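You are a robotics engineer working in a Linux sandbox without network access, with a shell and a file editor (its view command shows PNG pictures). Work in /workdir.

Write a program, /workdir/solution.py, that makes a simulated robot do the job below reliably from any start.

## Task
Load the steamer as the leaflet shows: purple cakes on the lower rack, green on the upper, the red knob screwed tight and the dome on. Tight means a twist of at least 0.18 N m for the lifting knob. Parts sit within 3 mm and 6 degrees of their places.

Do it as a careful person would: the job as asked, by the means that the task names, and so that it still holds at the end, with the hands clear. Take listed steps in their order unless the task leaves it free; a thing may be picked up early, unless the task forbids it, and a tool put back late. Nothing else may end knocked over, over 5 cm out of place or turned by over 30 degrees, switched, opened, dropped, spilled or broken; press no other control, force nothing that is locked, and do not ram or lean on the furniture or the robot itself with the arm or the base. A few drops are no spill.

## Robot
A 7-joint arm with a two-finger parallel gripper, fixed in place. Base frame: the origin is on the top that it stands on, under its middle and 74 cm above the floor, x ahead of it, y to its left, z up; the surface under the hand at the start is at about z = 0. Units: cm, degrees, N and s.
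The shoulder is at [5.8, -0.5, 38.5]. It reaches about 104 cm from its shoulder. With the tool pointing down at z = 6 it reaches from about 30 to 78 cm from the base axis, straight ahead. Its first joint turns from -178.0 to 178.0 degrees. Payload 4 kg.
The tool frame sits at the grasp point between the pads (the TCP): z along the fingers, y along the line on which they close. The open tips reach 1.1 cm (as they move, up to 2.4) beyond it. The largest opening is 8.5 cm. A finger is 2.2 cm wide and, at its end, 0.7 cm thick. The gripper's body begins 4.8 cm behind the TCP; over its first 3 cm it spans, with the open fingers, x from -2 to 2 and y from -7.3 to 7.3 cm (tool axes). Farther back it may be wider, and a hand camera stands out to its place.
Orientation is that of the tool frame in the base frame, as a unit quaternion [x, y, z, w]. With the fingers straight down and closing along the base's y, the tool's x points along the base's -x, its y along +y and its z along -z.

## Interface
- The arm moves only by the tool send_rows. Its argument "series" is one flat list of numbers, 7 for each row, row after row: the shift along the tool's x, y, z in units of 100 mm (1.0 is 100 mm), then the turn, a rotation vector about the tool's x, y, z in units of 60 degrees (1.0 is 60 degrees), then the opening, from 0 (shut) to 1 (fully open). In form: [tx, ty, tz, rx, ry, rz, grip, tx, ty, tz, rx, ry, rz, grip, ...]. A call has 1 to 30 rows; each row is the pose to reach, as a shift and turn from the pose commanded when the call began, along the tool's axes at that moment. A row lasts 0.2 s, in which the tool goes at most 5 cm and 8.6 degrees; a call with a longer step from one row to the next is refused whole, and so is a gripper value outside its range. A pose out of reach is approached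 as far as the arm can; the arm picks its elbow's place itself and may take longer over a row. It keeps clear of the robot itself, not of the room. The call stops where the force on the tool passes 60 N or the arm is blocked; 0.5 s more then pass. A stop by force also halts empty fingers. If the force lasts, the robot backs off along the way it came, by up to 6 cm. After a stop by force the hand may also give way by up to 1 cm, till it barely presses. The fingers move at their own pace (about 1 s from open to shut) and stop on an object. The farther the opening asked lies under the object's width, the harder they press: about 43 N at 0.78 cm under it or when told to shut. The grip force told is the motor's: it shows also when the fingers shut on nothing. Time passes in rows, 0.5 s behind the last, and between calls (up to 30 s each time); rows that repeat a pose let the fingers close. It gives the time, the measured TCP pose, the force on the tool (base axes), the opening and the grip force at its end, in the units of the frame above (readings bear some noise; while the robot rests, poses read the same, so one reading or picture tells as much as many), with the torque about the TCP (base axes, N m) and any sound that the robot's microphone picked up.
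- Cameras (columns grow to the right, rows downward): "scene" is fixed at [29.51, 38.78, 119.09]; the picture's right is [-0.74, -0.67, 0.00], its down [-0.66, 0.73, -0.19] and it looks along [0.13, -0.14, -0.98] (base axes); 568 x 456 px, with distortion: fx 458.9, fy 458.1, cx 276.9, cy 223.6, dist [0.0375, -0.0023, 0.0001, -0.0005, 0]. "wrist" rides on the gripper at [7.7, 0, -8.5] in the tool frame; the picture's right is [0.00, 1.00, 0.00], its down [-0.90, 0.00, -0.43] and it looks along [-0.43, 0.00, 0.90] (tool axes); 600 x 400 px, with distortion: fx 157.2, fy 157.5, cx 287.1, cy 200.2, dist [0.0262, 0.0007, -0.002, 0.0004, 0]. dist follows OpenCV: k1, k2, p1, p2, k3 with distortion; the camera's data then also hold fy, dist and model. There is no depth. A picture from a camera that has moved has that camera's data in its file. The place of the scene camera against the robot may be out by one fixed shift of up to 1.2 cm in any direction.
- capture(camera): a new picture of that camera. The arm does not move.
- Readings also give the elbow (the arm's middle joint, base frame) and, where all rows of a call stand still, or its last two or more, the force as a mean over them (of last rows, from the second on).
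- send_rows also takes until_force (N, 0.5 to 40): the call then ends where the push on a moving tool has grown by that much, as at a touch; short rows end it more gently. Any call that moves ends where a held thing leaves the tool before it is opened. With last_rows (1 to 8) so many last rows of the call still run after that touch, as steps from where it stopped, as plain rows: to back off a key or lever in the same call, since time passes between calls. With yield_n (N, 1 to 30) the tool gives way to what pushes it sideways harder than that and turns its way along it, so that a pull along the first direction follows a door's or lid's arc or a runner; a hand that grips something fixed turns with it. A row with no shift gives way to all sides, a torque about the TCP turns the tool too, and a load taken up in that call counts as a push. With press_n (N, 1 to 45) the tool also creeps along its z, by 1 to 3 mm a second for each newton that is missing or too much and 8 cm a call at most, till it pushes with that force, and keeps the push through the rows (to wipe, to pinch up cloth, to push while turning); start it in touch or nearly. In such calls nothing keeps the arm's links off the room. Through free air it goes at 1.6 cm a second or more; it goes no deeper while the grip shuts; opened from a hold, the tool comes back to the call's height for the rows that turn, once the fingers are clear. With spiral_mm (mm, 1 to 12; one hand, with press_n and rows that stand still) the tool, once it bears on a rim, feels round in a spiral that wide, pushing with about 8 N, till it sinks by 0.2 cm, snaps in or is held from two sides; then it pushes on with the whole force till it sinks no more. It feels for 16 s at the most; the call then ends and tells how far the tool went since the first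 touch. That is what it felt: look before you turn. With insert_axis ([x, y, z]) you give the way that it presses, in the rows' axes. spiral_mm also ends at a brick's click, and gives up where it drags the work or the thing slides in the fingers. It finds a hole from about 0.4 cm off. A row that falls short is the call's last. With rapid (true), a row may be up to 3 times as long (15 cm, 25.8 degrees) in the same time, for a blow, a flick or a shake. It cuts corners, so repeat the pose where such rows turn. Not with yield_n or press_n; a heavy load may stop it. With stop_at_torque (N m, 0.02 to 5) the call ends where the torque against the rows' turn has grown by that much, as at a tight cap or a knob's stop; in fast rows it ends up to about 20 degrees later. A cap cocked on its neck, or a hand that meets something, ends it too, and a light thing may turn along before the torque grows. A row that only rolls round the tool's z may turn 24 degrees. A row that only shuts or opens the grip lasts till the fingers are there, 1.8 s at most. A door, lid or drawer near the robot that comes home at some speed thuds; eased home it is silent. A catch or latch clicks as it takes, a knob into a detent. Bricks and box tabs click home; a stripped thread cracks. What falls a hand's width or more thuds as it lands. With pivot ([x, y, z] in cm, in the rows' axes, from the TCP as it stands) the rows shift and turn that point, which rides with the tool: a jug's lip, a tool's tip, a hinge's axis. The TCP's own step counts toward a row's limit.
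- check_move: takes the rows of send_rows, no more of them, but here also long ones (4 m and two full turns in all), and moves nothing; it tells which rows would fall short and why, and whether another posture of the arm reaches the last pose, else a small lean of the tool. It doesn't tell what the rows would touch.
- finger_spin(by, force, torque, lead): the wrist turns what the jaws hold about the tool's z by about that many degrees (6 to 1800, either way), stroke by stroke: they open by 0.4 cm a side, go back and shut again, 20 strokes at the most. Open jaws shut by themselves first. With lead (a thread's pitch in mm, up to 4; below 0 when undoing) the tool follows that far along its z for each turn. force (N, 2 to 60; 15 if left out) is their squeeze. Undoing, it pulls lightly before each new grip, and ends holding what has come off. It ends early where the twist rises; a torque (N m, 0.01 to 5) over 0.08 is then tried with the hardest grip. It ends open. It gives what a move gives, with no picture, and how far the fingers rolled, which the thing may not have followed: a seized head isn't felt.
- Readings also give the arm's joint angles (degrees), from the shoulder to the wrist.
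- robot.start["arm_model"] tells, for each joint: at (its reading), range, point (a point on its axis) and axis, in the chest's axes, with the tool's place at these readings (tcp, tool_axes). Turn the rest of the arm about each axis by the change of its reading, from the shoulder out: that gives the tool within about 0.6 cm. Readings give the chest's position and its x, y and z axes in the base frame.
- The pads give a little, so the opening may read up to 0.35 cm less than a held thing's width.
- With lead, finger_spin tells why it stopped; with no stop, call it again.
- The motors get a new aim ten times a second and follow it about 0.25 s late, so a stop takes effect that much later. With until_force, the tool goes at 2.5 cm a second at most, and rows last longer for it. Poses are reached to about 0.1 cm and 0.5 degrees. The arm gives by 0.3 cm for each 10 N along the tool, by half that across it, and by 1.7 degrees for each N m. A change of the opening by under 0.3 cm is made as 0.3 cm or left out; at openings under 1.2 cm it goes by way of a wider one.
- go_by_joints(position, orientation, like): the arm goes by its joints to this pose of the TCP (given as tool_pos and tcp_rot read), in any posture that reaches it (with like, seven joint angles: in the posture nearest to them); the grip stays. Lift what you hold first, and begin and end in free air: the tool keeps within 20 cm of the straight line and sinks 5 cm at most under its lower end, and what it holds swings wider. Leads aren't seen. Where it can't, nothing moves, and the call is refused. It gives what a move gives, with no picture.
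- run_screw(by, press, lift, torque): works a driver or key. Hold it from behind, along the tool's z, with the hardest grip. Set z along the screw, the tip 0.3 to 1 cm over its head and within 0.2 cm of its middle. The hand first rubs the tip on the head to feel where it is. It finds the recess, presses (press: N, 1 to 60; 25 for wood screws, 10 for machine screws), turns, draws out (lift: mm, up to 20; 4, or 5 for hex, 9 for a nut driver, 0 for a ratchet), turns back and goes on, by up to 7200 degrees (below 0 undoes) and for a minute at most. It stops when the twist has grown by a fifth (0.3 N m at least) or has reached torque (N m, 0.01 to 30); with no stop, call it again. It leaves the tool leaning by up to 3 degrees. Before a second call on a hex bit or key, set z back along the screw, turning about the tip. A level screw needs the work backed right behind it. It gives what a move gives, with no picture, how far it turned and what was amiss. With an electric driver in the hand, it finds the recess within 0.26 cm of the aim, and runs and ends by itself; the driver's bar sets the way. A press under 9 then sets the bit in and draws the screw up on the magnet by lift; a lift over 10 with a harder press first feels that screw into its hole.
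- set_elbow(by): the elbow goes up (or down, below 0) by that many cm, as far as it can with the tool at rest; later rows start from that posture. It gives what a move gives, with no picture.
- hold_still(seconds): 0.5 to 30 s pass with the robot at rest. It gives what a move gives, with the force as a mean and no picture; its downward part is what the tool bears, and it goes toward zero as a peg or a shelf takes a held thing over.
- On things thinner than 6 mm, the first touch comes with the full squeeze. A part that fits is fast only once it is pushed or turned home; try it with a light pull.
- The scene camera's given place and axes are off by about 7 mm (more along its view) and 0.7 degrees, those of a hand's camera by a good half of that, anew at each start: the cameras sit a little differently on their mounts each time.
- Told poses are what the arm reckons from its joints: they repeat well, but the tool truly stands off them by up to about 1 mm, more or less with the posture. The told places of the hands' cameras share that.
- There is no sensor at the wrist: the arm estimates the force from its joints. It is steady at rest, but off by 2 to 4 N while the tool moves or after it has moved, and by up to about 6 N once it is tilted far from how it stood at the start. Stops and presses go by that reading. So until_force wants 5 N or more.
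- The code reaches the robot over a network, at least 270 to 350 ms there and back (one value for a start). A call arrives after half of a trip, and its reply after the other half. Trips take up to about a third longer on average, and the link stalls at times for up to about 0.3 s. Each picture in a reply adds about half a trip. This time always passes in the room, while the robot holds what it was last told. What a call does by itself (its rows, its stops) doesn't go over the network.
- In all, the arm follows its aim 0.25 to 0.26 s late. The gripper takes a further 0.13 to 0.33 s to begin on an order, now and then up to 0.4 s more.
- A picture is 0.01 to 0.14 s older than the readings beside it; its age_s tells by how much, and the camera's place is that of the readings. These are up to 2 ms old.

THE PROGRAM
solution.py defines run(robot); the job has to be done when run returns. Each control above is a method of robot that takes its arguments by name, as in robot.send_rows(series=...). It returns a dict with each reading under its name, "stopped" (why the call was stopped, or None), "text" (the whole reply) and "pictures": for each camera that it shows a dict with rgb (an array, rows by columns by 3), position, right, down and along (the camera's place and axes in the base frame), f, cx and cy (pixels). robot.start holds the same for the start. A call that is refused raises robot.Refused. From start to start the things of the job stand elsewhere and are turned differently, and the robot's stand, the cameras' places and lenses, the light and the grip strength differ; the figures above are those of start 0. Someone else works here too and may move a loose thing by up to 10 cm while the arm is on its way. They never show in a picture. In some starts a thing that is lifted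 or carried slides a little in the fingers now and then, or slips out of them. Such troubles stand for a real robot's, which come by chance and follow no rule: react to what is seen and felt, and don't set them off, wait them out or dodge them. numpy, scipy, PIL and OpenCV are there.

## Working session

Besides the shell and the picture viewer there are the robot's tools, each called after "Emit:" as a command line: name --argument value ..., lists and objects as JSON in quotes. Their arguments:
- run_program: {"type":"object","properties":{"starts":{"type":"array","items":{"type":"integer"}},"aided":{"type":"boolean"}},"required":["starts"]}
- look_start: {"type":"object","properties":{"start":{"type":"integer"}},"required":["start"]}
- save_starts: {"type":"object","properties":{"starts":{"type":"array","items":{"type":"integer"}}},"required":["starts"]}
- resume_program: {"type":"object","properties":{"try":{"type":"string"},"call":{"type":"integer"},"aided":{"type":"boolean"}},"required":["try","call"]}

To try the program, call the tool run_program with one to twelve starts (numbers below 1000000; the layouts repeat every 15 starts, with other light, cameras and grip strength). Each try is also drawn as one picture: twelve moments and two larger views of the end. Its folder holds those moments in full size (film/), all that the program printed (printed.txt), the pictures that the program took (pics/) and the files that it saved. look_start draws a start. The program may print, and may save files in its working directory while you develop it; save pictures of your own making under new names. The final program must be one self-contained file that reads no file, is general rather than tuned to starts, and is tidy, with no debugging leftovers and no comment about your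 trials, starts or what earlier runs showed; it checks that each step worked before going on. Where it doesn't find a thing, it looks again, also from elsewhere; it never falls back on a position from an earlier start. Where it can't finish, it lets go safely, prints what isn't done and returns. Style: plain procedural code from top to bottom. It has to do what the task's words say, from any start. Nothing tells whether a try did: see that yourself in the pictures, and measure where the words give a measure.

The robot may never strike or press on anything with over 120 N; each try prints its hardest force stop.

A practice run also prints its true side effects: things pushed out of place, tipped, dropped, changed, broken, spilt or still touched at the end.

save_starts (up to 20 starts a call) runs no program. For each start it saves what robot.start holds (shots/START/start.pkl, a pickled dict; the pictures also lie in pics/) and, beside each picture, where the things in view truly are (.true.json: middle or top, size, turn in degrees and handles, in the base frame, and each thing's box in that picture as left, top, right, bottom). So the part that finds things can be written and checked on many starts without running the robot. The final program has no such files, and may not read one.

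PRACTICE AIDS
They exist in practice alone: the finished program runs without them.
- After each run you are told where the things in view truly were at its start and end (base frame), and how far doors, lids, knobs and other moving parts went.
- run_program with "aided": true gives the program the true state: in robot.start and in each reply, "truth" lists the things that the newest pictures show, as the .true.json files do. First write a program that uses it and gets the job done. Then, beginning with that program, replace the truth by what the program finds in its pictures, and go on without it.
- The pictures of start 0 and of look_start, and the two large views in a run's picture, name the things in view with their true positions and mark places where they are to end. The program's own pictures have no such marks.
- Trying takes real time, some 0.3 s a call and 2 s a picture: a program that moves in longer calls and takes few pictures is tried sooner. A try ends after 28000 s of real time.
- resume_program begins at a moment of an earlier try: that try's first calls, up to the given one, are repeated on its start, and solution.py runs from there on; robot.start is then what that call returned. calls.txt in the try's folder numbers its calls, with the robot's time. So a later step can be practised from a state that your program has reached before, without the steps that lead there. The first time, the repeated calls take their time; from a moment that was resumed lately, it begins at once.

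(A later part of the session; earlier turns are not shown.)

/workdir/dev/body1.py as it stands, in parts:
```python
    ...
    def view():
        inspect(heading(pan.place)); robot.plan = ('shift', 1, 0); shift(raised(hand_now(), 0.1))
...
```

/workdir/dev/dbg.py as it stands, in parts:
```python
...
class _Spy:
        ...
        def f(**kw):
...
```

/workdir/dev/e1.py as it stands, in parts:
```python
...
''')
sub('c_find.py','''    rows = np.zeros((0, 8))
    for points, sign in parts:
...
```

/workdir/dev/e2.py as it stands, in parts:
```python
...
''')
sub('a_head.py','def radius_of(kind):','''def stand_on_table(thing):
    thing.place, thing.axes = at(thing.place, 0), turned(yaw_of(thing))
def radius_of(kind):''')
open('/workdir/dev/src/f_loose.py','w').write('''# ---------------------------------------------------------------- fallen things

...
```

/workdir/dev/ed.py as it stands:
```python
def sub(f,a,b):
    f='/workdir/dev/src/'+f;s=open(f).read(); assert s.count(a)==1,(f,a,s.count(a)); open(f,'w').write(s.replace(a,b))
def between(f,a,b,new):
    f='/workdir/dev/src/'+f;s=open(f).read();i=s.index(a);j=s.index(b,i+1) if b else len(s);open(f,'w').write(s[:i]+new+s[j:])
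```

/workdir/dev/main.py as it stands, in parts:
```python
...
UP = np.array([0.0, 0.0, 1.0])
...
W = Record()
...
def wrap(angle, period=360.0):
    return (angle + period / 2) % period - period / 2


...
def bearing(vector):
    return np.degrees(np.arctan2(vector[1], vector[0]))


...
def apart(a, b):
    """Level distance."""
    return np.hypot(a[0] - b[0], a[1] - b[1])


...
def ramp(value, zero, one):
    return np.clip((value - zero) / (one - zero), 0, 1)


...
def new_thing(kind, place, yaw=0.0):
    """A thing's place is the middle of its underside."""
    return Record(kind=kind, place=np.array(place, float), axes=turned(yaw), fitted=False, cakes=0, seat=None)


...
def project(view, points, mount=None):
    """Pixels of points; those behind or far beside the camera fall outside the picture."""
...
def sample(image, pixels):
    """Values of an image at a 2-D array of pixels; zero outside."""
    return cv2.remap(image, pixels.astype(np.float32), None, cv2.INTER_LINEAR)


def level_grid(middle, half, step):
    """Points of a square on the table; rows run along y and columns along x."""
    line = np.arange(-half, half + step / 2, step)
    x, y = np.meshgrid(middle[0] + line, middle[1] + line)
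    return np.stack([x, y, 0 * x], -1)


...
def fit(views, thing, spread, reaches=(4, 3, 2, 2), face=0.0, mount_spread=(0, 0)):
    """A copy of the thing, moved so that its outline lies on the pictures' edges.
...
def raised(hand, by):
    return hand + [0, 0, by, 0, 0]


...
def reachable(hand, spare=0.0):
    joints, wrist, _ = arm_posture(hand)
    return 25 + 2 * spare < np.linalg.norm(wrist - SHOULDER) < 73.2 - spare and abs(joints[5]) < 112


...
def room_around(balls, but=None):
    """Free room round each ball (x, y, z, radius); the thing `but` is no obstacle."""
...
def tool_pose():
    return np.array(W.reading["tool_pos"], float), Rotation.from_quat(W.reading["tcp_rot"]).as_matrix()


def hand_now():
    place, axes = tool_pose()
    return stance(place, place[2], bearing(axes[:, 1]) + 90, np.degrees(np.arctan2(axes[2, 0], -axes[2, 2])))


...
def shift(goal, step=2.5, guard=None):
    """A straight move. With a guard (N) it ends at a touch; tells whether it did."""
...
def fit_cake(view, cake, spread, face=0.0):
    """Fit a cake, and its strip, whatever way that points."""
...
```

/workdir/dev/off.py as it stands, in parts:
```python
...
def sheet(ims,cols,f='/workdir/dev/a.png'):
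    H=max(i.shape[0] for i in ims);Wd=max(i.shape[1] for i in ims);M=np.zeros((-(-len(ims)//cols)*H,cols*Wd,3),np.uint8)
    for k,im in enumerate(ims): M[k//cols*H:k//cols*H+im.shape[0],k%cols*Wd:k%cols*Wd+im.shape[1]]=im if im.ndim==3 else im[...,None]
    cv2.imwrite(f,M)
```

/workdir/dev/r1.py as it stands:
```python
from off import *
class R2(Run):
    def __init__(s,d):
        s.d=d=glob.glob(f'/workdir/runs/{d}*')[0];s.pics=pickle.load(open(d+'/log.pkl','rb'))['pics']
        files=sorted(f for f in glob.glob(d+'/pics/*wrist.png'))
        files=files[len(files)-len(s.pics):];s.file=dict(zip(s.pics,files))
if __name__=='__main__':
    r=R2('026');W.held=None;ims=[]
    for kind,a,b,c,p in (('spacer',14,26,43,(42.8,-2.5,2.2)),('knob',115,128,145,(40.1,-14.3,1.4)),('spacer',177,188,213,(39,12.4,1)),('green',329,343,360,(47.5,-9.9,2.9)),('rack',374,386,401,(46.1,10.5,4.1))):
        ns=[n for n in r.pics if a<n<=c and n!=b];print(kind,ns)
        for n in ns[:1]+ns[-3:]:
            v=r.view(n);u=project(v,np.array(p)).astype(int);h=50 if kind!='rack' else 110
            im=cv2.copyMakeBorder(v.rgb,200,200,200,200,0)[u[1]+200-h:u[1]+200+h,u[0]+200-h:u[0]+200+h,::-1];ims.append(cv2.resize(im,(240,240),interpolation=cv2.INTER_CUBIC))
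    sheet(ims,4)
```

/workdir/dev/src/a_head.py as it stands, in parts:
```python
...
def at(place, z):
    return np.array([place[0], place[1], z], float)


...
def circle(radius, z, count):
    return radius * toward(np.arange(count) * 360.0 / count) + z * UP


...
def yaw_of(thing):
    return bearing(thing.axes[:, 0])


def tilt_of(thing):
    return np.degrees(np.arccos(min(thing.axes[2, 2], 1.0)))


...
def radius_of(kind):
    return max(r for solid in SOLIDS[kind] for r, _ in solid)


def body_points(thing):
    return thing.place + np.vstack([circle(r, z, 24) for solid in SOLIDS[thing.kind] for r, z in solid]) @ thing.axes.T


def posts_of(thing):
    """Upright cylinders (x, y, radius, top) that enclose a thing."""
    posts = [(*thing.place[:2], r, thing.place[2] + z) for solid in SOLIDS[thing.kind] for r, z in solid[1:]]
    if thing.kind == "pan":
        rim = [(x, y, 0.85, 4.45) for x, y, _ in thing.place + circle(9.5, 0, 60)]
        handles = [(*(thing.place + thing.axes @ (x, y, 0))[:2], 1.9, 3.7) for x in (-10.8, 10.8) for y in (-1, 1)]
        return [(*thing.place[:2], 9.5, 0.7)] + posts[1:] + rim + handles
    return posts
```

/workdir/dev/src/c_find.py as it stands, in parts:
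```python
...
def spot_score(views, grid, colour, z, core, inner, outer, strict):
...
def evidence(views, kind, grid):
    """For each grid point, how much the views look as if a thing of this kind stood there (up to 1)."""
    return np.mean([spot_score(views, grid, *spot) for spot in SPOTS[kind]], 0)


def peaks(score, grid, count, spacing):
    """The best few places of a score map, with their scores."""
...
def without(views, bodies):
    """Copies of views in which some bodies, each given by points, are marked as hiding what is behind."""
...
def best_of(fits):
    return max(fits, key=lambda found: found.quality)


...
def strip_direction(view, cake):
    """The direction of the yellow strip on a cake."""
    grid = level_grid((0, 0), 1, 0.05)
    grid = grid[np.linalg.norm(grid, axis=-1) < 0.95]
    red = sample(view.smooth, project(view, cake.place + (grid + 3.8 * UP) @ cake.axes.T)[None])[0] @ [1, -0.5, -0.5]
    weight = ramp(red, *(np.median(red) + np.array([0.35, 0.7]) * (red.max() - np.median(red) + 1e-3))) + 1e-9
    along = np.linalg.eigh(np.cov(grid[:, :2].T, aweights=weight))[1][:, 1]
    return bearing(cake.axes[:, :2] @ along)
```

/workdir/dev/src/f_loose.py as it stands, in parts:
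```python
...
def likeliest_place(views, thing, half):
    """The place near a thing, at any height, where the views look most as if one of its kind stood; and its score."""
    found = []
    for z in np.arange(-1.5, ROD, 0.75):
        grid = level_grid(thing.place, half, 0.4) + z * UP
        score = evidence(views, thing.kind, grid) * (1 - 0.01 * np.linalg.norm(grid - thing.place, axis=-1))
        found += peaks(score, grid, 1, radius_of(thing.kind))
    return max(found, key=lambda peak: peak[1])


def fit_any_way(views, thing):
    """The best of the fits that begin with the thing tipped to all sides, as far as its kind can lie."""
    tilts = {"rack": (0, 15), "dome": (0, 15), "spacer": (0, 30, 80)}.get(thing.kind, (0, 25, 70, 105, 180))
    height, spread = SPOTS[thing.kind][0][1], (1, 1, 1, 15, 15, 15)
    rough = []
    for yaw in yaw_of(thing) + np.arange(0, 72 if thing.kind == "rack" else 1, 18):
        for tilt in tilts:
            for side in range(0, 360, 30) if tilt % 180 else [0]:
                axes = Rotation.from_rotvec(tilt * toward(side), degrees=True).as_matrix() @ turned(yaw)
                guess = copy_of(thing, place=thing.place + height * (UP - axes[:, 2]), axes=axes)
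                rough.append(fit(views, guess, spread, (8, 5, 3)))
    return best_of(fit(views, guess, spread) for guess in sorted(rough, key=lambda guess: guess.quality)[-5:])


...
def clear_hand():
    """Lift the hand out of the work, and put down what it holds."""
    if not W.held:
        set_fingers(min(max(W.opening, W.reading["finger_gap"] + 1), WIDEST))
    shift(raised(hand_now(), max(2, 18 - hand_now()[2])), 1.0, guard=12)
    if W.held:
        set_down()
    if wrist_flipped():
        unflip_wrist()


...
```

```bash
cd /workdir; cat dev/ctx.sh; echo; dev/ctx.sh 027_start26 2 14 8 250; echo ======; dev/ctx.sh 027_start35 2 22 2 230; echo =====;  dev/ctx.sh 027_start35 3 16 1 230
```

```text
#!/bin/bash
# ctx.sh run k before after [width]: trace round the k-th trouble
f=$(ls -d /workdir/runs/$1* | head -1)/trace.txt
n=$(grep -n "TROUBLE" $f | sed -n "$2p" | cut -d: -f1)
sed -n "$((n-$3)),$((n+$4))p" $f | sed -E -e 's/\[[-0-9 ]*\] F/F/' -e 's/([0-9]\.[0-9]{2})[0-9]+/\1/g' -e 's/persist>//g' -e 's/travel>follow>sweep/go/' -e 's/the force on the tool changed.*/touch/' | tr -s ' ' | cut -c1-${5:-200}

181 recover>go>raise_elbow set_elbow {'by': 20} t353 [42.77 16.99 12.17 93.21 32.79] F [1.6, 0.1, -1.6] 3.94 0.1 ['out of reach, approached as far as the arm can: row 1']
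182 recover>go>_send 4 t355 [43.34 17.3 12.31 79.33 42.93] F [0.7, 0.5, -0.3] 3.94 0.0 
183 recover>go>raise_elbow set_elbow {'by': 20} t356 [43.49 17.24 12.25 79.3 43.01] F [0.6, 0.7, -0.9] 3.94 0.1 ['out of reach, approached as far as the arm can: row 1']
184 recover>go>raise_elbow set_elbow {'by': 20} t358 [43.48 17.26 12.27 79.3 43.01] F [1.3, 0.6, -2.2] 3.94 0.0 ['out of reach, approached as far as the arm can: row 1']
185 recover>go>_send 4 t362 [44.1 17.43 12.31 65.67 54.42] F [1.7, -0.7, -2.3] 3.94 0.1 
186 recover>go>raise_elbow set_elbow {'by': 20} t367 [44.07 17.47 12.23 65.86 54.28] F [1.9, -1.3, -2.4] 3.94 0.0 
187 recover>go>raise_elbow set_elbow {'by': 20} t369 [44.06 17.46 12.22 65.73 54.27] F [1.1, 0.2, -3.2] 3.94 0.1 ['out of reach, approached as far as the arm can: row 1']
188 recover>go>_send 4 t370 [44.82 17.71 12.23 51.33 64.68] F [1.8, 0.1, -3.3] 3.94 0.0 
189 recover>go>raise_elbow set_elbow {'by': 20} t372 [44.83 17.67 12.2 51.24 64.71] F [1.9, -2.8, -2.0] 3.94 0.0 ['out of reach, approached as far as the arm can: row 1']
190 recover>go>_send 4 t373 [39.32 15.24 7.28 51.35 65.34] F [3.6, 0.2, -2.3] 3.94 0.1 
191 recover>grip>shift>_send 1 t374 [39.31 15.12 5.17 51.4 64.82] F [2.1, -0.6, -3.4] 3.94 0.0 
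192 recover>grip>shift>_send 6 {'until_force': 10} t376 [39.31 15.24 2.2 52.08 65.32] F [2.2, 0.0, -2.7] 3.94 0.1 
193 recover>grip>set_fingers>_send 1 t379 [39.34 15.2 2.2 52.03 65.28] F [2.3, 0.4, -3.2] 2.04 19.7 
194 recover>clear_hand>shift>_send 16 {'until_force': 12} t388 [39.56 15.18 10.06 51.9 65.2 ] F [1.4, 0.3, -2.9] 2.04 19.7 ['out of reach, approached as far as the arm can: row 9 (row 9: joint 2, 4 at its end (1 is at the shoulder); sh']
TROUBLE a move was cut short
195 clear_hand>shift>_send 8 {'until_force': 12} t389 [39.61 15.09 10.26 51.92 65.35] F [0.7, -1.5, -3.8] 2.04 19.7 ['out of reach, approached as far as the arm can: row 1 (row 1: joint 2, 4 at its end (1 is at the shoulder); sh']
TROUBLE a move was cut short
196 clear_hand>shift>_send 8 {'until_force': 12} t390 [39.73 15.09 10.59 52.44 65.46] F [1.4, -0.1, -3.9] 2.04 19.8 ['out of reach, approached as far as the arm can: row 1 (row 1: joint 2, 4 at its end (1 is at the shoulder); sh']
TROUBLE a move was cut short
197 clear_hand>shift>_send 8 {'until_force': 12} t391 [39.83 15. 10.86 52.62 65.57] F [1.1, -0.2, -3.4] 2.04 19.6 ['out of reach, approached as far as the arm can: row 1 (row 1: joint 2, 4 at its end (1 is at the shoulder); sh']
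TROUBLE a move was cut short
198 clear_hand>shift>_send 8 {'until_force': 12} t392 [39.87 15. 11.12 52.42 65.72] F [1.3, -0.2, -2.7] 2.04 20.2 ['out of reach, approached as far as the arm can: row 1 (row 1: joint 2, 4 at its end (1 is at the shoulder); sh']
TROUBLE a move was cut short
======
139 load_spacer>slide_on_rod>over_rod>trust_grip>check_grip>look capture
 TRUTH held spacer tube [ 0.09 -0.09 1.96] tilt 0 yaw -104
grip spacer [-0.01 -0. 3.54] [0.06 0.03 0.01] 0.16 0.0 0.81
140 load_spacer>slide_on_rod>over_rod>shift>_send 2 t256 [55.85 3.5 17.75 4.13 0. ] F [1.2, 0.4, 0.7] 2.12 19.3 
141 load_spacer>slide_on_rod>lower_to>shift>_send 15 {'until_force': 6} t260 [55.86 3.47 14.83 4.13 0. ] F [1.1, 0.9, 0.2] 2.12 19.4 
142 load_spacer>slide_on_rod>lower_to>shift>_send 11 {'until_force': 6} t263 [55.84 3.45 8.68 4.13 -0.25] F [0.6, -0.5, 0.5] 2.12 18.7 
143 load_spacer>leave>set_fingers>_send 1 t265 [55.87 3.47 8.72 4.13 0.33] F [0.0, -0.7, 0.4] 3.2 0.1 
144 load_spacer>leave>shift>_send 6 t267 [55.9 3.48 17.64 4.13 0. ] F [0.5, -1.5, -1.6] 3.24 0.1 
145 load_spacer>inspect>go>_send 4 t268 [48.33 2.92 17.57 4.13 0.12] F [1.1, 0.0, -0.6] 3.2 0.2 
146 load_spacer>inspect>look capture
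inspect pan [55.76 3.54 0. ] [-0.05 0.05 0. ] 8.53e-07 -0.0 0.82
spacer dark 0.72
STEP 146 load_rack 4.7 0
147 load_rack>take>pick>set_fingers>_send 1 t270 [48.37 2.93 17.54 4.13 0. ] F [1.6, -0.2, -0.7] 4.2 0.0 
148 load_rack>take>pick>go>_send 10 t273 [75.78 15.81 17.59 12.63 0.11] F [-0.9, -2.1, 0.2] 4.2 0.0 
149 load_rack>take>pick>go>_send 4 t275 [76.71 15.99 8.07 13.1 0.11] F [0.9, -1.4, -1.1] 4.2 0.0 
150 load_rack>take>pick>look capture
measure rack [77. 16.05 0. ] [76.91 16.01 0. ] 0.93
151 load_rack>take>pick>grip>shift>_send 1 t277 [76.87 16.06 6.15 12.63 0.11] F [-0.9, -1.3, 0.2] 4.24 0.0 
152 load_rack>take>pick>grip>shift>_send 7 {'until_force': 10} t279 [76.93 16.04 3.1 12.63 -0.11] F [0.9, -0.8, 0.5] 4.2 0.0 
153 load_rack>take>pick>grip>set_fingers>_send 1 t281 [77. 16.02 3.1 12.63 0. ] F [-1.0, -0.5, -0.5] 2.36 33.0 
154 load_rack>take>pick>shift>_send 6 t283 [77.01 16.04 7.58 12.63 0. ] F [0.4, -0.1, -3.1] 1.32 0.1 ['stopped in row 6: the held thing left the tool; the commanded pose is now the measured one']
TROUBLE the rack slipped out of the fingers
155 clear_hand>set_fingers>_send 1 t284 [77.03 16.05 7.61 12.63 0. ] F [1.2, -0.3, -2.8] 2.32 0.1 
156 clear_hand>shift>_send 11 {'until_force': 12} t289 [76.96 16.08 17.9 12.63 0. ] F [1.7, -2.8, 0.5] 2.32 0.0 
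=====
 TRUTH held purple cake cup [ 0.06 -0.04 1.61] tilt 0 yaw -171
inspect rack [55.79 3.53 4.7 ] [-0.02 0.03 0. ] 1.47e-06 -1.01 0.30
205 load_cake>go>_send 7 t385 [54.88 9.07 18.77 35.89 0.29] F [0.4, -3.0, -2.3] 4.6 19.1 
206 load_cake>seat_cake>shift>_send 3 t386 [55.01 8.98 11.33 35.89 0.4 ] F [-0.1, 1.4, -0.4] 4.6 18.9 
207 load_cake>seat_cake>trust_grip>check_grip>look capture
 TRUTH held purple cake cup [ 0.05 -0.1 1.53] tilt 0 yaw -171
grip purple cake [ 0. -0. 3.49] [-0.15 0. 0.13] 0.30 0.86 0.85
208 load_cake>seat_cake>shift>_send 1 t388 [54.85 9.06 9.08 35.53 0.04] F [0.5, 0.1, -0.5] 4.6 18.9 
209 load_cake>seat_cake>lower_to>shift>_send 7 {'until_force': 6} t390 [54.91 9.04 7.31 35.38 -0.29] F [1.2, -0.4, -0.4] 4.6 18.1 
210 load_cake>seat_cake>leave>set_fingers>_send 1 t391 [54.91 9.04 7.33 35.38 -0.29] F [1.4, -0.2, -0.1] 5.68 0.0 
211 load_cake>seat_cake>leave>shift>_send 7 t394 [54.86 8.99 17.61 35.38 -0.11] F [-0.1, -0.6, -2.0] 5.68 0.0 
212 load_cake>inspect>go>_send 5 t396 [49.75 -0.8 17.59 35.38 0.03] F [1.6, -0.8, -1.4] 5.68 0.1 
213 load_cake>inspect>look capture
inspect rack [55.78 3.39 4.7 ] [-0.03 -0.1 0. ] 1.90e-06 -0.22 0.34
seated [ 0.1 0.17 -0.06] 80.93 0.18
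shown 1.0
TROUBLE the cake does not sit in its hole
214 clear_hand>set_fingers>_send 1 t398 [49.76 -0.79 17.57 35.38 -0.11] F [2.0, -0.4, -1.2] 6.68 0.1 
```

```bash
cd /workdir/dev; cat > t1.py <<'EOF'
from r1 import *
W.held=None
def crop(v,c,h,size=300):
    u=project(v,np.array(c,float)).astype(int)
    im=cv2.copyMakeBorder(v.rgb,300,300,300,300,0)[u[1]+300-h:u[1]+300+h,u[0]+300-h:u[0]+300+h,::-1];return cv2.resize(im,(size,size),interpolation=cv2.INTER_CUBIC).copy()
def fallen(r,k=None):
    L=open(r.d+'/trace.txt').read().split('\n');out=[];cur=[]
    for l in L:
        if 'views_round>look capture' in l and 'find_fallen' in l: cur.append(int(l.split()[0]))
        if l.startswith('fallen TRUTH'): out.append((cur,l));cur=[]
    return out
if __name__=='__main__':
    ims=[]
    r=R2('027_start35');ims+=[crop(r.view(n),(55.1,9.1,6),70) for n in (213,)]
    for run,k,c in (('027_start35',5,(46.8,23.8,1.9)),('027_start31',0,(45.3,-10.5,1.9)),('027_start33',2,(70.3,-14.1,2.2)),('027_start30',2,(51.3,18.2,1.2)),('027_start27',1,(41.3,-2.9,2.2))):
        r=R2(run);F=fallen(r);
        k=[i for i,f in enumerate(F) if str(c[0]) in f[1]][-1 if '27' in run[4:] else 0];print(run,F[k])
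        ims+=[crop(r.view(n),c,45) for n in F[k][0]]
    sheet(ims,6)
EOF
python3 t1.py
```

```text
027_start35 ([481, 484, 489], 'fallen TRUTH green cake cup [46.8, 23.8, 1.9] tilt 180 yaw -4.0')
027_start31 ([258, 261, 267], 'fallen TRUTH purple cake cup [45.3, -10.5, 1.9] tilt 180 yaw -70.0')
027_start33 ([342, 345, 350, 357, 363, 367], 'fallen TRUTH purple cake cup [70.3, -14.1, 2.2] tilt 68 yaw -88.0')
027_start30 ([601, 604, 610, 616, 620, 626], 'fallen TRUTH lifting knob [51.3, 18.2, 1.2] tilt 180 yaw -157.0')
027_start27 ([138, 141, 144, 149, 152, 155], 'fallen TRUTH spacer tube [41.3, -2.9, 2.2] tilt 0 yaw -153.0')
```

View /workdir/dev/a.png

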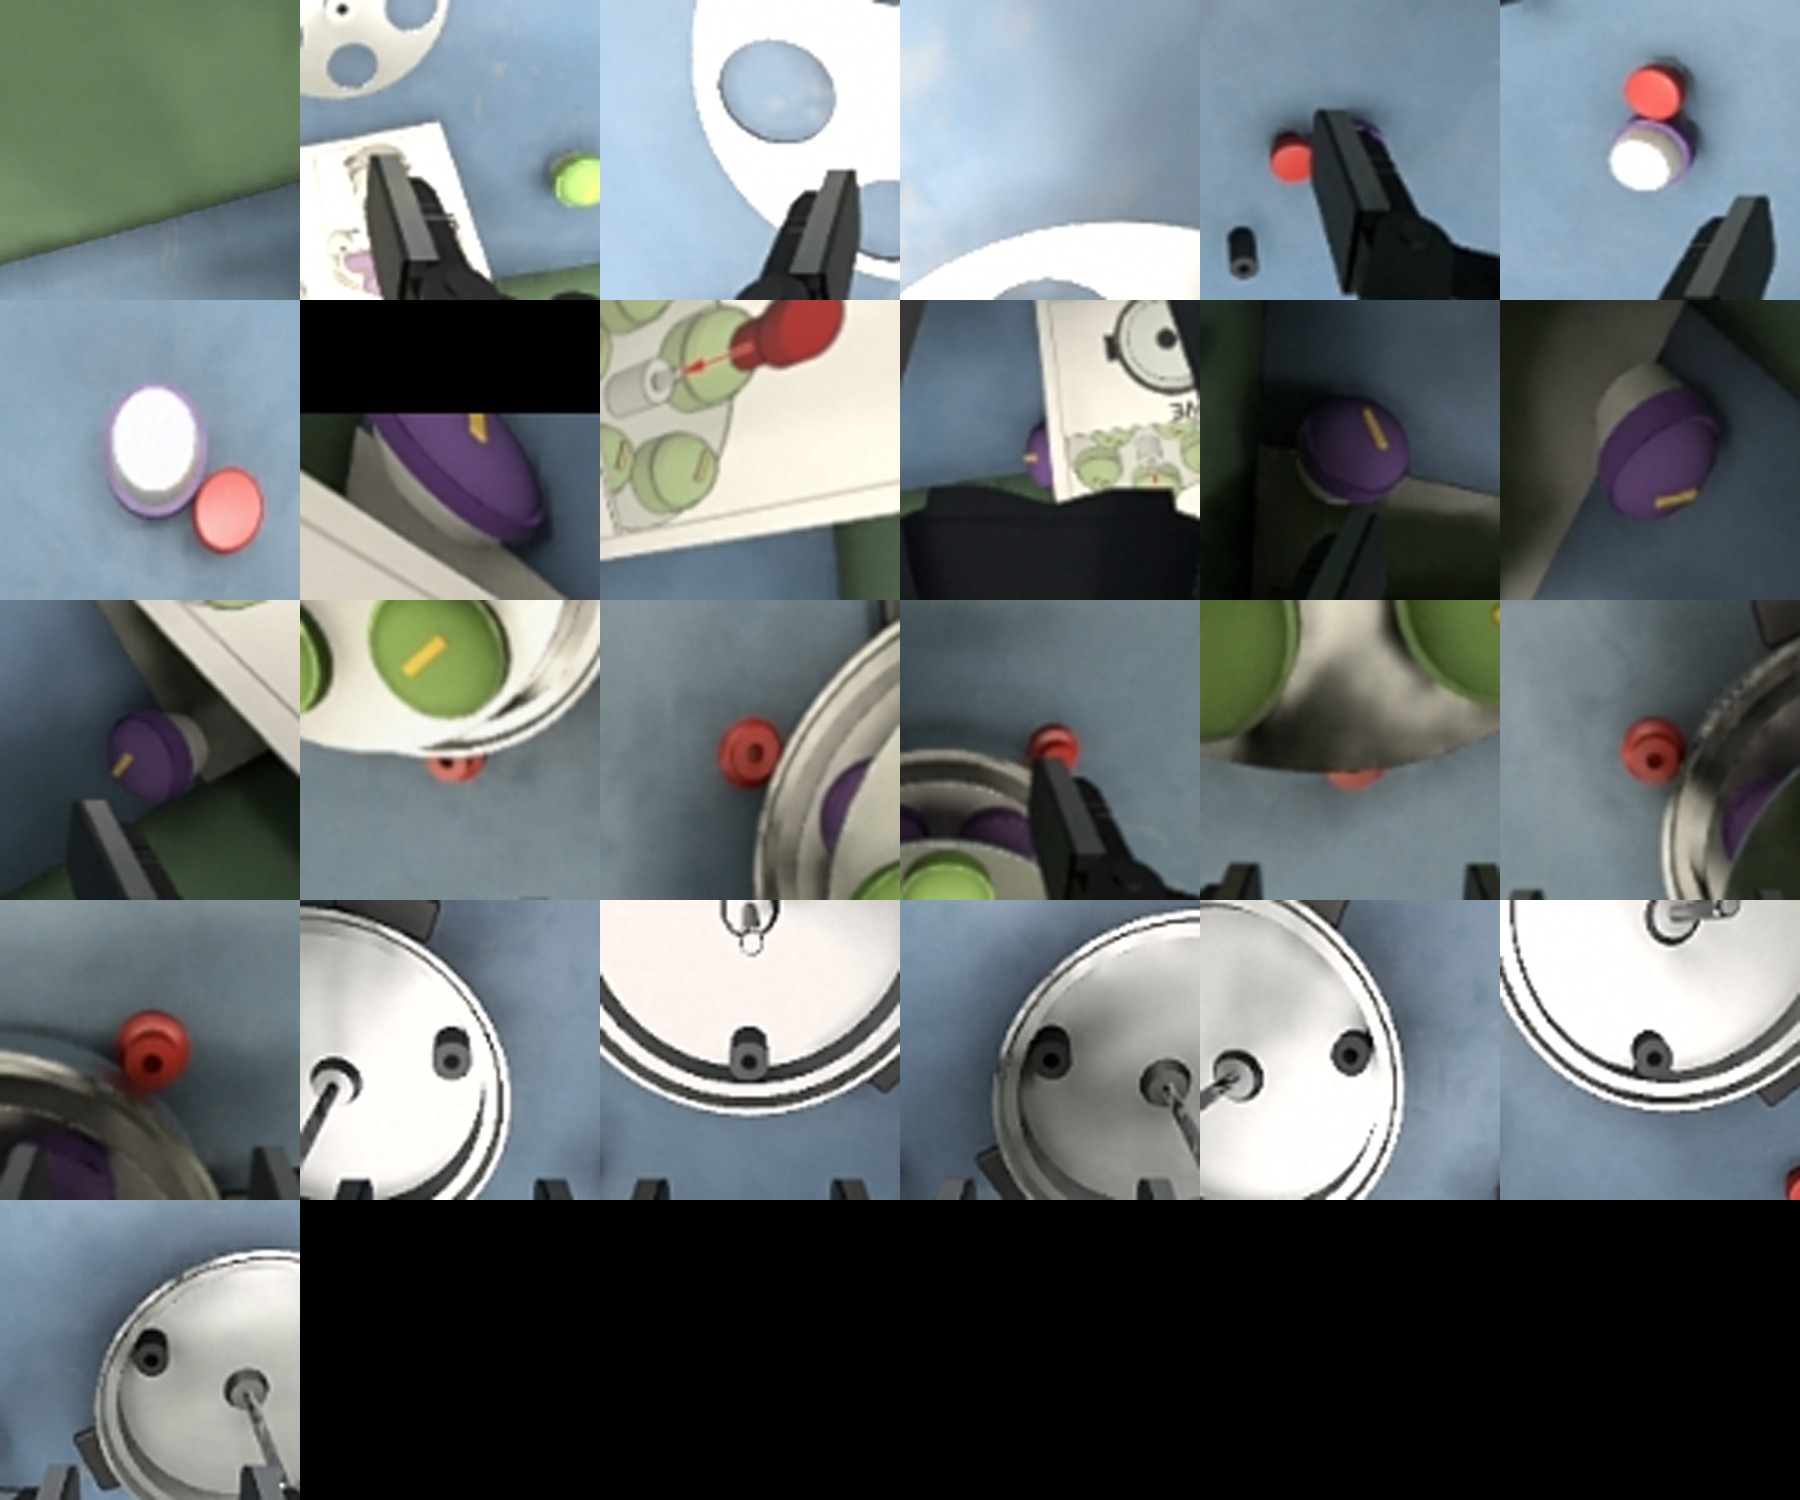

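```bash
cd /workdir; ls runs/027_start35/pics | wc -l; ls runs/027_start35/pics | head -5; ls runs/027_start35/pics | tail -3; grep -c capture runs/027_start35/trace.txt; ls runs/027_start35/pics/*wrist.png | wc -l;  dev/ctx.sh 027_start30 6 8 1 230; dev/ctx.sh 027_start30 8 10 1 230
```

```text
564
000_scene.json
000_scene.png
000_wrist.json
000_wrist.png
012_wrist.json
988_wrist.png
992_wrist.json
992_wrist.png
280
281
658 recover>find_fallen>find_fallen>views_round>look capture
fallen fit 6 [51.32 18.25 2.28] 179.30 161.20 0.71
659 recover>find_fallen capture
fallen TRUTH lifting knob [51.3, 18.2, 1.2] tilt 180 yaw -157.0
660 recover>go>_send 10 t1223 [ 51.31 18.89 16.26 91.87 -29.92] F [-0.5, 0.3, 1.1] 5.05 0.1 
661 recover>go>_send 4 t1224 [ 51.27 18.79 7.77 91.8 -30.15] F [1.0, 1.1, 1.3] 5.05 0.0 
662 recover>grip>shift>_send 1 t1226 [ 51.33 18.91 5.88 91.87 -30.08] F [0.6, 0.2, 3.0] 5.05 0.4 
663 recover>grip>shift>_send 7 {'until_force': 10} t1227 [ 51.26 19.06 5.62 91.97 -30.01] F [-0.9, 4.1, -0.2] 5.02 0.1 ['stopped in row 3: touch
TROUBLE the fingers met something beside the knob
664 clear_hand>set_fingers>_send 1 t1229 [ 51.3 18.88 5.71 92.09 -29.85] F [0.1, 0.5, 0.8] 6.0 0.1 
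fallen TRUTH lifting knob [51.3, 18.2, 1.2] tilt 180 yaw -157.0
728 screw_knob>take>pick>set_fingers>_send 1 t1366 [ 51.28 18.44 16.95 132.2 0.15] F [0.3, -0.2, 1.1] 5.02 0.1 
729 screw_knob>take>pick>go>_send 8 t1371 [51.31 18.32 16.96 92.11 -0.24] F [0.5, 0.4, 0.4] 5.02 0.1 
730 screw_knob>take>pick>go>_send 4 t1372 [51.4 18.43 8.14 92.27 0.24] F [0.6, 0.6, 2.6] 5.02 0.1 
731 screw_knob>take>pick>look capture
measure knob [51.32 18.68 0. ] [51.31 18.72 0. ] 0.53
732 screw_knob>take>pick>grip>shift>_send 1 t1376 [51.33 18.79 6.18 92.27 -0.32] F [1.1, -0.1, 1.1] 5.02 0.0 
733 screw_knob>take>pick>grip>shift>_send 7 {'until_force': 10} t1378 [51.33 18.65 3.13 92.27 0.08] F [0.4, 1.1, 3.2] 5.02 0.2 
734 screw_knob>take>pick>grip>set_fingers>_send 1 t1380 [51.33 18.64 3.15 92.27 -0.01] F [0.4, 0.7, 2.9] 3.19 17.2 
735 screw_knob>take>pick>shift>_send 6 t1382 [51.36 18.73 6.96 92.43 0.41] F [0.6, 0.0, 0.9] 2.47 0.1 ['stopped in row 5: the held thing left the tool; the commanded pose is now the measured one']
TROUBLE the knob slipped out of the fingers
736 clear_hand>set_fingers>_send 1 t1383 [51.35 18.73 6.92 92.43 0.41] F [0.3, 0.4, 2.6] 3.5 0.1 
```

```bash
cd /workdir/dev; python3 - <<'EOF'
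s=open('r1.py').read()
s=s.replace("files=sorted(f for f in glob.glob(d+'/pics/*wrist.png'))","files=sorted(glob.glob(d+'/pics/*wrist.png'),key=lambda f:int(os.path.basename(f).split('_')[0]))")
open('r1.py','w').write(s)
EOF
cat > t2.py <<'EOF'
from t1 import *
ims=[]
r=R2('027_start35');ims+=[crop(r.view(n),(55.1,9.1,6),70,400) for n in (204,213)]
v=r.view(213);ims.append(cv2.resize(v.rgb[:,:,::-1],(600,400))[:,100:500])
ims+=[crop(r.view(n),(46.8,23.8,1.9),45,400) for n in (481,484,489)]
sheet(ims,3)
EOF
python3 t2.py; cd ..; for f in runs/02[37]_*/trace.txt; do awk '/^seated/{q=$NF} /^shown/{if(q<0.45)printf "%.2f/%.1f ", q,$2}' $f; echo -n "|"; done
```

```text
||||||||||||||||||||||0.19/1.0 0.37/1.0 ||
```

View /workdir/dev/a.png

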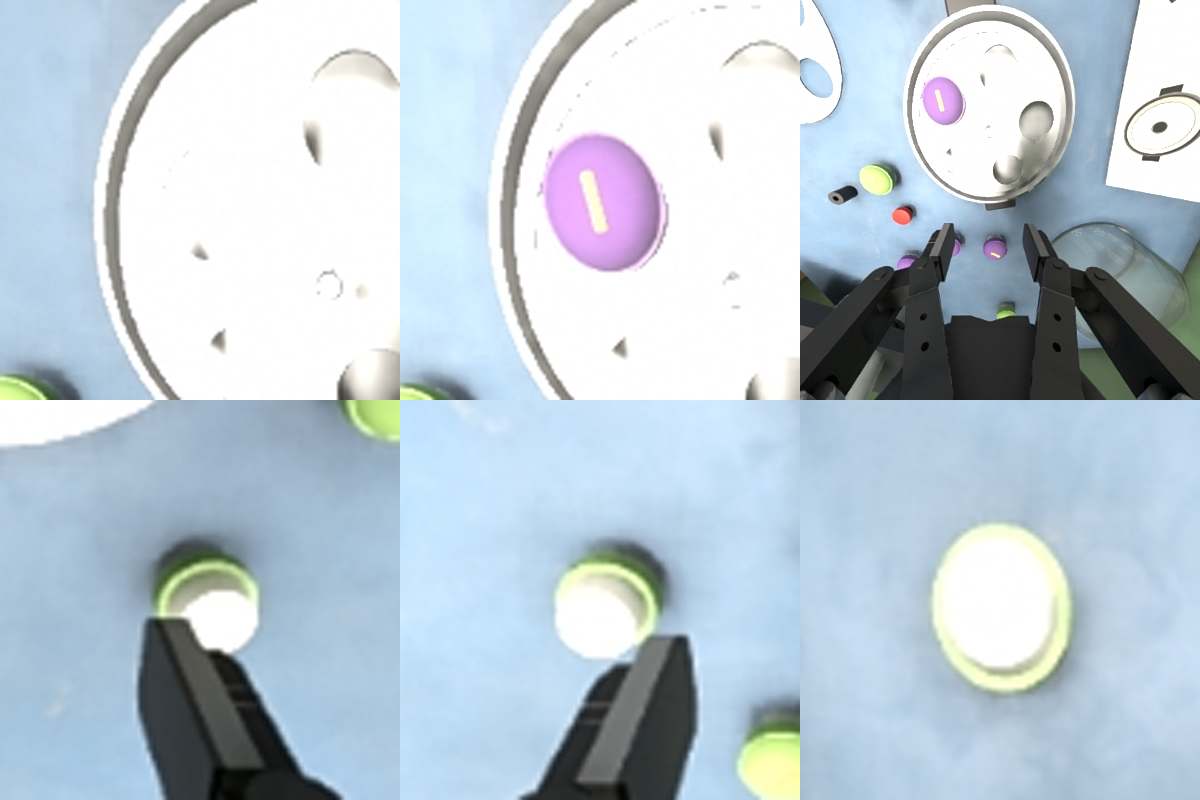

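```bash
cd /workdir/dev; cat > t3.py <<'EOF'
from t1 import *
def sd(view,cake,mode):
    grid = level_grid((0, 0), 1, 0.05)
    grid = grid[np.linalg.norm(grid, axis=-1) < 0.95]
    c = sample(view.smooth, project(view, cake.place + (grid + 3.8 * UP) @ cake.axes.T)[None])[0]
    if mode==0: red=c@[1,-.5,-.5]
    elif mode==1: red=c@([0,1,-1] if 'purple' in cake.kind else [1,-1,0])
    elif mode==2:
        ch=c-c.mean(1,keepdims=True); red=np.linalg.norm(ch-np.median(ch,0),axis=1)
    elif mode==3: red=c@([0.5,0.5,-1] if 'purple' in cake.kind else [1,-1,0])
    elif mode==4: red=np.linalg.norm(c-np.median(c,0),axis=1)
    weight = ramp(red, *(np.median(red) + np.array([0.35, 0.7]) * (red.max() - np.median(red) + 1e-3))) + 1e-9
    along = np.linalg.eigh(np.cov(grid[:, :2].T, aweights=weight))[1][:, 1]
    return bearing(cake.axes[:, :2] @ along)
R={}
for d in sorted(glob.glob('/workdir/runs/027_*'))+sorted(glob.glob('/workdir/runs/021_*')):
    r=R2(os.path.basename(d))
    for n,p in r.pics.items():
        w=p['who']
        if not any(k in w for k in ('pick>look','load_cake>inspect','check_grip')) or 'load_cake' not in w: continue
        v=r.view(n);tp=tool_pose()[0]
        for t in v.truth:
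            if 'cake' not in t['name'] or t['tilt']>3: continue
            c=np.array(t['centre']);near=np.linalg.norm(c-tp)
            if 'inspect' in w:
                if near<5 or np.linalg.norm(c-v.origin)>(22 if 'purple' in t['name'] else 17) or c[2]<5 or ('purple' in t['name'] and any('green' in x['name'] and x['centre'][2]>9 for x in v.truth)): continue
            elif near>(8 if 'pick' in w else 3) or 'pick' in w and apart(c,tp)>1.5: continue
            kind=t['name'][:-4];cake=new_thing(kind,c-1.9*UP)
            if sample(v.clear,project(v,c+1.9*UP)[None,None])[0,0]<1: continue
            cake=fit([v],cake,(0.2,0.2,0.1,0,0,0),(4,3))
            R.setdefault((kind,w.split('>')[-2]),[]).append([wrap(sd(v,cake,m)-t['yaw'],180) for m in range(5)]+[int(d[-2:]),n])
for k,a in R.items():
    a=np.array(a);print(k,len(a),'rms',np.sqrt((np.clip(a[:,:5],-10,10)**2).mean(0)),'p99',np.percentile(abs(a[:,:5]),99,0),'n>5',(abs(a[:,:5])>5).sum(0))
pickle.dump(R,open('strip.pkl','wb'))
EOF
time python3 t3.py
```

```text
('purple cake', 'pick') 160 rms [0.85 0.86 0.81 0.85 3.33] p99 [ 2.27  2.39  2.17  2.24 80.71] n>5 [ 0  0  0  0 17]
('purple cake', 'check_grip') 154 rms [1.16 1.23 1.64 1.21 4.87] p99 [ 2.56  3.55 61.14  3.15 82.46] n>5 [ 1  1  3  1 38]
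('purple cake', 'inspect') 341 rms [0.98 0.68 0.67 0.68 0.66] p99 [2.42 1.71 1.74 1.73 1.67] n>5 [1 0 0 0 0]
('green cake', 'pick') 141 rms [0.71 0.74 0.69 0.74 6.12] p99 [ 1.64  1.67  1.61  1.67 80.59] n>5 [ 0  0  0  0 57]
('green cake', 'check_grip') 141 rms [0.89 1.28 1.79 1.28 8.09] p99 [ 2.29  4.84 16.76  4.84 86.62] n>5 [ 0  2  4  2 97]
('green cake', 'inspect') 306 rms [0.81 1.64 2.23 1.64 4.19] p99 [ 2.97  7.59 56.6   7.59 85.83] n>5 [ 0 11 15 11 55]
real	0m25.698s
user	0m24.878s
sys	0m1.183s
```

```bash
cd /workdir/dev; sed -i "s/red=c@(\[0,1,-1\] if 'purple' in cake.kind else \[1,-1,0\])/red=c@([1,0,-1] if 'purple' in cake.kind else [1,-.7,-.3])/; s/red=np.linalg.norm(c-np.median(c,0),axis=1)/red=c@[1,-.25,-.75]/" t3.py; python3 t3.py
```

```text
('purple cake', 'pick') 160 rms [0.85 0.84 0.81 0.85 0.84] p99 [2.27 2.26 2.17 2.24 2.27] n>5 [0 0 0 0 0]
('purple cake', 'check_grip') 154 rms [1.16 1.2  1.64 1.21 1.19] p99 [ 2.56  2.85 61.14  3.15  2.73] n>5 [1 1 3 1 1]
('purple cake', 'inspect') 341 rms [0.98 0.69 0.67 0.68 0.7 ] p99 [2.42 1.76 1.74 1.73 1.81] n>5 [1 0 0 0 0]
('green cake', 'pick') 141 rms [0.71 0.71 0.69 0.74 0.7 ] p99 [1.64 1.64 1.61 1.67 1.64] n>5 [0 0 0 0 0]
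('green cake', 'check_grip') 141 rms [0.89 0.91 1.79 1.28 0.92] p99 [ 2.29  2.63 16.76  4.84  2.06] n>5 [0 0 4 2 0]
('green cake', 'inspect') 306 rms [0.81 0.72 2.23 1.64 0.94] p99 [ 2.97  2.77 56.6   7.59  3.77] n>5 [ 0  0 15 11  3]
```

```bash
cd /workdir/dev; cat > e3.py <<'EOF'
from ed import *
between('c_find.py','    red = sample(view.smooth','    along = np.linalg.eigh','''    colours = sample(view.smooth, project(view, cake.place + (grid + 3.8 * UP) @ cake.axes.T)[None])[0]
    yellow = colours @ ([1, 0, -1] if "purple" in cake.kind else [1, -0.6, -0.4])
    yellow -= np.median(yellow)
    weight = ramp(yellow / (yellow.max() + 1e-3), 0.35, 0.7) + 1e-9
''')
sub('a_head.py','rim = [(x, y, 0.85, 4.45) for x, y, _ in thing.place + circle(9.5, 0, 60)]','rim = [(x, y, 0.7, 4.45) for x, y, _ in thing.place + circle(9.7, 0, 72)]')
sub('f_loose.py','''        score = evidence(views, thing.kind, grid) * (1 - 0.01 * np.linalg.norm(grid - thing.place, axis=-1))
        found += peaks(score, grid, 1, radius_of(thing.kind))
''','''        score = evidence(views, thing.kind, grid)
        if "cake" in thing.kind:  # upside down it is a pale disc in a thin ring of its colour
            ring = spot_score(views, grid, thing.kind.split()[0], 2.2, 2.5, 3.2, 4.0, 1.0)
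            score = np.maximum(score, np.minimum(3 * ring, spot_score(views, grid, "grey", 3.8, 1.5, 3.0, 3.8, 1.0)))
        found += peaks(score * (1 - 0.01 * np.linalg.norm(grid - thing.place, axis=-1)), grid, 1, radius_of(thing.kind))
''')
sub('f_loose.py','''    return best_of(fit(views, guess, spread) for guess in sorted(rough, key=lambda guess: guess.quality)[-5:])
''','''    for found in rough:
        found.quality *= body_points(found)[:, 2].min() > -0.5
    return best_of(fit(views, guess, spread) for guess in sorted(rough, key=lambda guess: guess.quality)[-5:])
''')
sub('f_loose.py','''    shift(raised(hand_now(), max(2, 18 - hand_now()[2])), 1.0, guard=12)
''','''    lifts = [raised(hand_now(), by) for by in np.linspace(max(2, 18 - hand_now()[2]), 0, 12)]
    shift(next((hand for hand in lifts if reachable(hand, 0.3)), lifts[-2]), 1.0, guard=12)
''')
EOF
python3 e3.py
cat > t4.py <<'EOF'
from t1 import *
KIND={'spacer':'spacer','knob':'knob','green':'green cake','purple':'purple cake','rack':'rack','dome':'dome'}
H={'spacer':3.1,'knob':2.4,'green cake':3.8,'purple cake':3.8,'rack':2.3,'dome':14.95,'pan':4.45}
def kind(t): return next((v for k,v in KIND.items() if k in t['name']),None)
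import re
for d in sorted(glob.glob('/workdir/runs/027_*')):
  r=R2(os.path.basename(d))
  for ns,l in fallen(r):
    c=[float(x) for x in re.findall(r'-?\d+\.\d+',l)[:3]];k=kind({'name':l})
    if k=='rack': continue
    V=[r.view(n) for n in ns];VA=V[:3]
    T={(t['name'],*t['centre']):t for v in V for t in v.truth if kind(t)}.values()
    known=[body_points(new_thing(kind(t),np.array(t['centre'])-[0,0,H[kind(t)]/2])) for t in T if np.linalg.norm(np.array(t['centre'])-c)>1 and kind(t)!='rack']
    th=new_thing(k,at(np.array(c)+[5,-4,0],0),0)
    th.place,s=likeliest_place(without(VA,known),th,24)
    f=fit_any_way(without(V,known),th)
    print(d[-2:],l[13:],'|',th.place,'%.2f'%s,'fit',f.place+f.axes[:,2]*H[k]/2-c,'tilt %.0f q %.2f'%(tilt_of(f),f.quality))
r=R2('027_start35');v=r.view(213);f=fit_cake(v,new_thing('purple cake',(54.95,8.95,3.4),45),(0.3,0.3,0.1,0,0,5));print(f.place,yaw_of(f),f.quality)
EOF
python3 t4.py
```

```text
26 spacer tube [41.4, 20.3, 1.0] tilt 90 yaw -52.0 | [41.55 19.94 -0.75] 0.69 fit [-0.05  0.01 -0.07] tilt 90 q 0.96
26 spacer tube [40.7, 16.6, 1.0] tilt 90 yaw -44.0 | [40.52 16.58 -0.75] 0.74 fit [-0.08  0.08 -0.05] tilt 89 q 0.96
27 spacer tube [41.3, -2.9, 2.2] tilt 0 yaw -153.0 | [39.9   0.98 12.  ] 0.58 fit [-1.38  2.9  10.01] tilt 25 q 0.21
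27 spacer tube [41.3, -2.9, 2.2] tilt 0 yaw -153.0 | [39.9   1.23 12.75] 0.62 fit [-1.55  3.73  9.47] tilt 81 q 0.25
27 purple cake cup [43.6, 16.2, 2.2] tilt 68 yaw -68.0 | [43.5  16.06  0.  ] 0.80 fit [-0.07 -0.01 -0.06] tilt 72 q 0.59
27 purple cake cup [46.1, 16.0, 1.9] tilt 0 yaw -52.0 | [46.12 16.11  0.  ] 0.78 fit [ 0.02  0.03 -0.  ] tilt 2 q 0.72
30 lifting knob [51.3, 18.2, 1.2] tilt 180 yaw -157.0 | [51.11 18.63 -0.75] 0.74 fit [ 0.    0.06 -0.07] tilt 179 q 0.72
30 lifting knob [51.3, 18.2, 1.2] tilt 180 yaw -157.0 | [51.4  18.53 -0.75] 0.72 fit [ 0.01  0.05 -0.11] tilt 179 q 0.72
30 lifting knob [51.3, 18.2, 1.2] tilt 180 yaw -157.0 | [51.41 18.54 -0.75] 0.73 fit [ 0.    0.05 -0.14] tilt 179 q 0.72
30 lifting knob [51.3, 18.2, 1.2] tilt 180 yaw -157.0 | [51.2  18.52 -0.75] 0.72 fit [ 0.    0.03 -0.11] tilt 179 q 0.74
30 lifting knob [52.7, 19.2, 1.2] tilt 180 yaw -165.0 | [52.57 19.51 -1.5 ] 0.87 fit [-0.05  0.05 -0.1 ] tilt 178 q 0.75
30 lifting knob [52.7, 19.2, 1.2] tilt 180 yaw -165.0 | [52.57 19.48 -1.5 ] 0.89 fit [-0.04  0.05 -0.11] tilt 179 q 0.78
31 purple cake cup [45.3, -10.5, 1.9] tilt 180 yaw -70.0 | [ 46.42 -13.5    2.25] 0.26 fit [ 0.41 -1.38  1.88] tilt 55 q 0.37
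33 purple cake cup [47.3, 21.7, 6.7] tilt 12 yaw -154.0 | [47.3  21.86  3.75] 0.82 fit [ 0.07  0.04 -0.05] tilt 12 q 0.79
33 purple cake cup [40.1, 26.1, 1.9] tilt 0 yaw -153.0 | [40.11 26.19  0.  ] 0.77 fit [ 0.01  0.06 -0.17] tilt 1 q 0.85
33 purple cake cup [70.3, -14.1, 2.2] tilt 68 yaw -88.0 | [ 69.15 -13.17   0.75] 0.41 fit [-0.11 -0.08 -0.09] tilt 72 q 0.51
34 purple cake cup [44.5, 24.5, 1.9] tilt 0 yaw 20.0 | [44.48 24.55 -0.75] 0.78 fit [-0.05 -0.05 -0.04] tilt 1 q 0.77
34 green cake cup [34.6, -13.1, 12.3] tilt 1 yaw 47.0 | [ 34.53 -13.19   9.75] 0.86 fit [-0.05 -0.01  0.03] tilt 1 q 0.83
34 green cake cup [46.1, 8.0, 1.9] tilt 0 yaw 73.0 | [46.08  7.95  0.  ] 0.92 fit [-0.06 -0.03  0.31] tilt 11 q 0.72
35 spacer tube [46.6, 11.8, 1.6] tilt 0 yaw -148.0 | [46.7  11.5   0.75] 0.49 fit [ 0.02 -0.02  0.02] tilt 0 q 0.83
35 purple cake cup [55.1, 9.1, 5.2] tilt 2 yaw -134.0 | [55.12  9.06  3.  ] 0.77 fit [ 0.03 -0.08 -0.06] tilt 4 q 0.82
35 purple cake cup [34.4, -0.9, 1.9] tilt 0 yaw -174.0 | [34.49 -0.98  0.75] 0.78 fit [-0.05 -0.03 -0.  ] tilt 1 q 0.77
35 green cake cup [46.8, 23.8, 1.9] tilt 180 yaw -4.0 | [47.08 22.99 -1.5 ] 0.30 fit [-0.16 -0.16 -0.83] tilt 172 q 0.65
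37 purple cake cup [47.9, 4.0, 6.6] tilt 3 yaw 39.0 | [47.96  3.95  4.5 ] 0.77 fit [ 0.11 -0.09 -0.06] tilt 4 q 0.78
37 purple cake cup [61.9, 12.2, 1.9] tilt 0 yaw 56.0 | [62.04 12.14  0.75] 0.79 fit [ 0.1  -0.05 -0.05] tilt 1 q 0.74
37 spacer tube [47.1, 15.6, 1.0] tilt 90 yaw 118.0 | [47.29 15.21 -0.75] 0.71 fit [ 0.14 -0.02 -0.12] tilt 91 q 0.94
37 spacer tube [45.8, 14.1, 1.6] tilt 0 yaw 92.0 | [45.97 13.75  0.  ] 0.80 fit [ 0.09 -0.12 -0.03] tilt 1 q 0.95
37 green cake cup [72.9, 24.1, 1.9] tilt 0 yaw 143.0 | [72.94 24.05  0.  ] 0.92 fit [ 0.12 -0.    0.06] tilt 0 q 0.76
[54.88  8.93  3.32] 45.75505065839149 0.35714285714285715
```

```bash
cd /workdir/dev; cat > e4.py <<'EOF'
from ed import *
sub('f_loose.py','np.minimum(3 * ring,','np.minimum(6 * ring,')
sub('f_loose.py','''        found += peaks(score * (1''','''        if z > 2:  # it has to rest on something
            score *= room_around(np.dstack([grid, 0 * score]), thing) < radius_of(thing.kind)
        found += peaks(score * (1''')
EOF
python3 e4.py
python3 - <<'EOF'
s=open('t4.py').read()
s=s.replace("  r=R2(os.path.basename(d))\n","  r=R2(os.path.basename(d));pl=[float(x) for x in re.findall(r'-?\\d+\\.\\d*',[l for l in open(d+'/trace.txt') if l.startswith('pan ')][0])];W.things=[new_thing('pan',(pl[0],pl[1],0))];W.clutter=np.zeros((0,4));W.walls=[];W.leaflets=[]\n")
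s=s.replace("    if k=='rack': continue","    if k=='rack' or d[-2:] not in ('27','31','35'): continue\n    t0=__import__('time').time()")
s=s.replace("f.quality))","f.quality),round(__import__('time').time()-t0,1))")
open('t4.py','w').write(s)
EOF
python3 t4.py
```

```text
27 spacer tube [41.3, -2.9, 2.2] tilt 0 yaw -153.0 | [41.34 -2.97 -1.5 ] 0.57 fit [-0.03  0.09  0.02] tilt 1 q 0.72 1.4
27 spacer tube [41.3, -2.9, 2.2] tilt 0 yaw -153.0 | [41.38 -2.95 -1.5 ] 0.53 fit [-0.11  0.1   0.1 ] tilt 2 q 0.72 1.4
27 purple cake cup [43.6, 16.2, 2.2] tilt 68 yaw -68.0 | [43.5  16.06  0.  ] 0.80 fit [-0.07 -0.01 -0.06] tilt 72 q 0.59 2.7
27 purple cake cup [46.1, 16.0, 1.9] tilt 0 yaw -52.0 | [46.12 16.11  0.  ] 0.78 fit [ 0.02  0.03 -0.  ] tilt 2 q 0.72 2.7
31 purple cake cup [45.3, -10.5, 1.9] tilt 180 yaw -70.0 | [ 46.38 -13.23   1.5 ] 0.52 fit [ 0.21 -0.75  0.96] tilt 72 q 0.44 1.6
35 spacer tube [46.6, 11.8, 1.6] tilt 0 yaw -148.0 | [46.7  11.5   0.75] 0.49 fit [ 0.02 -0.02  0.02] tilt 0 q 0.83 1.3
35 purple cake cup [55.1, 9.1, 5.2] tilt 2 yaw -134.0 | [55.12  9.06  3.  ] 0.77 fit [ 0.03 -0.08 -0.06] tilt 4 q 0.82 2.5
35 purple cake cup [34.4, -0.9, 1.9] tilt 0 yaw -174.0 | [34.49 -0.98  0.75] 0.78 fit [-0.05 -0.03 -0.  ] tilt 1 q 0.77 2.5
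35 green cake cup [46.8, 23.8, 1.9] tilt 180 yaw -4.0 | [46.98 23.11 -1.5 ] 0.59 fit [-0.17 -0.17 -0.86] tilt 172 q 0.63 1.6
[54.88  8.93  3.32] 45.75505065839149 0.35714285714285715
```

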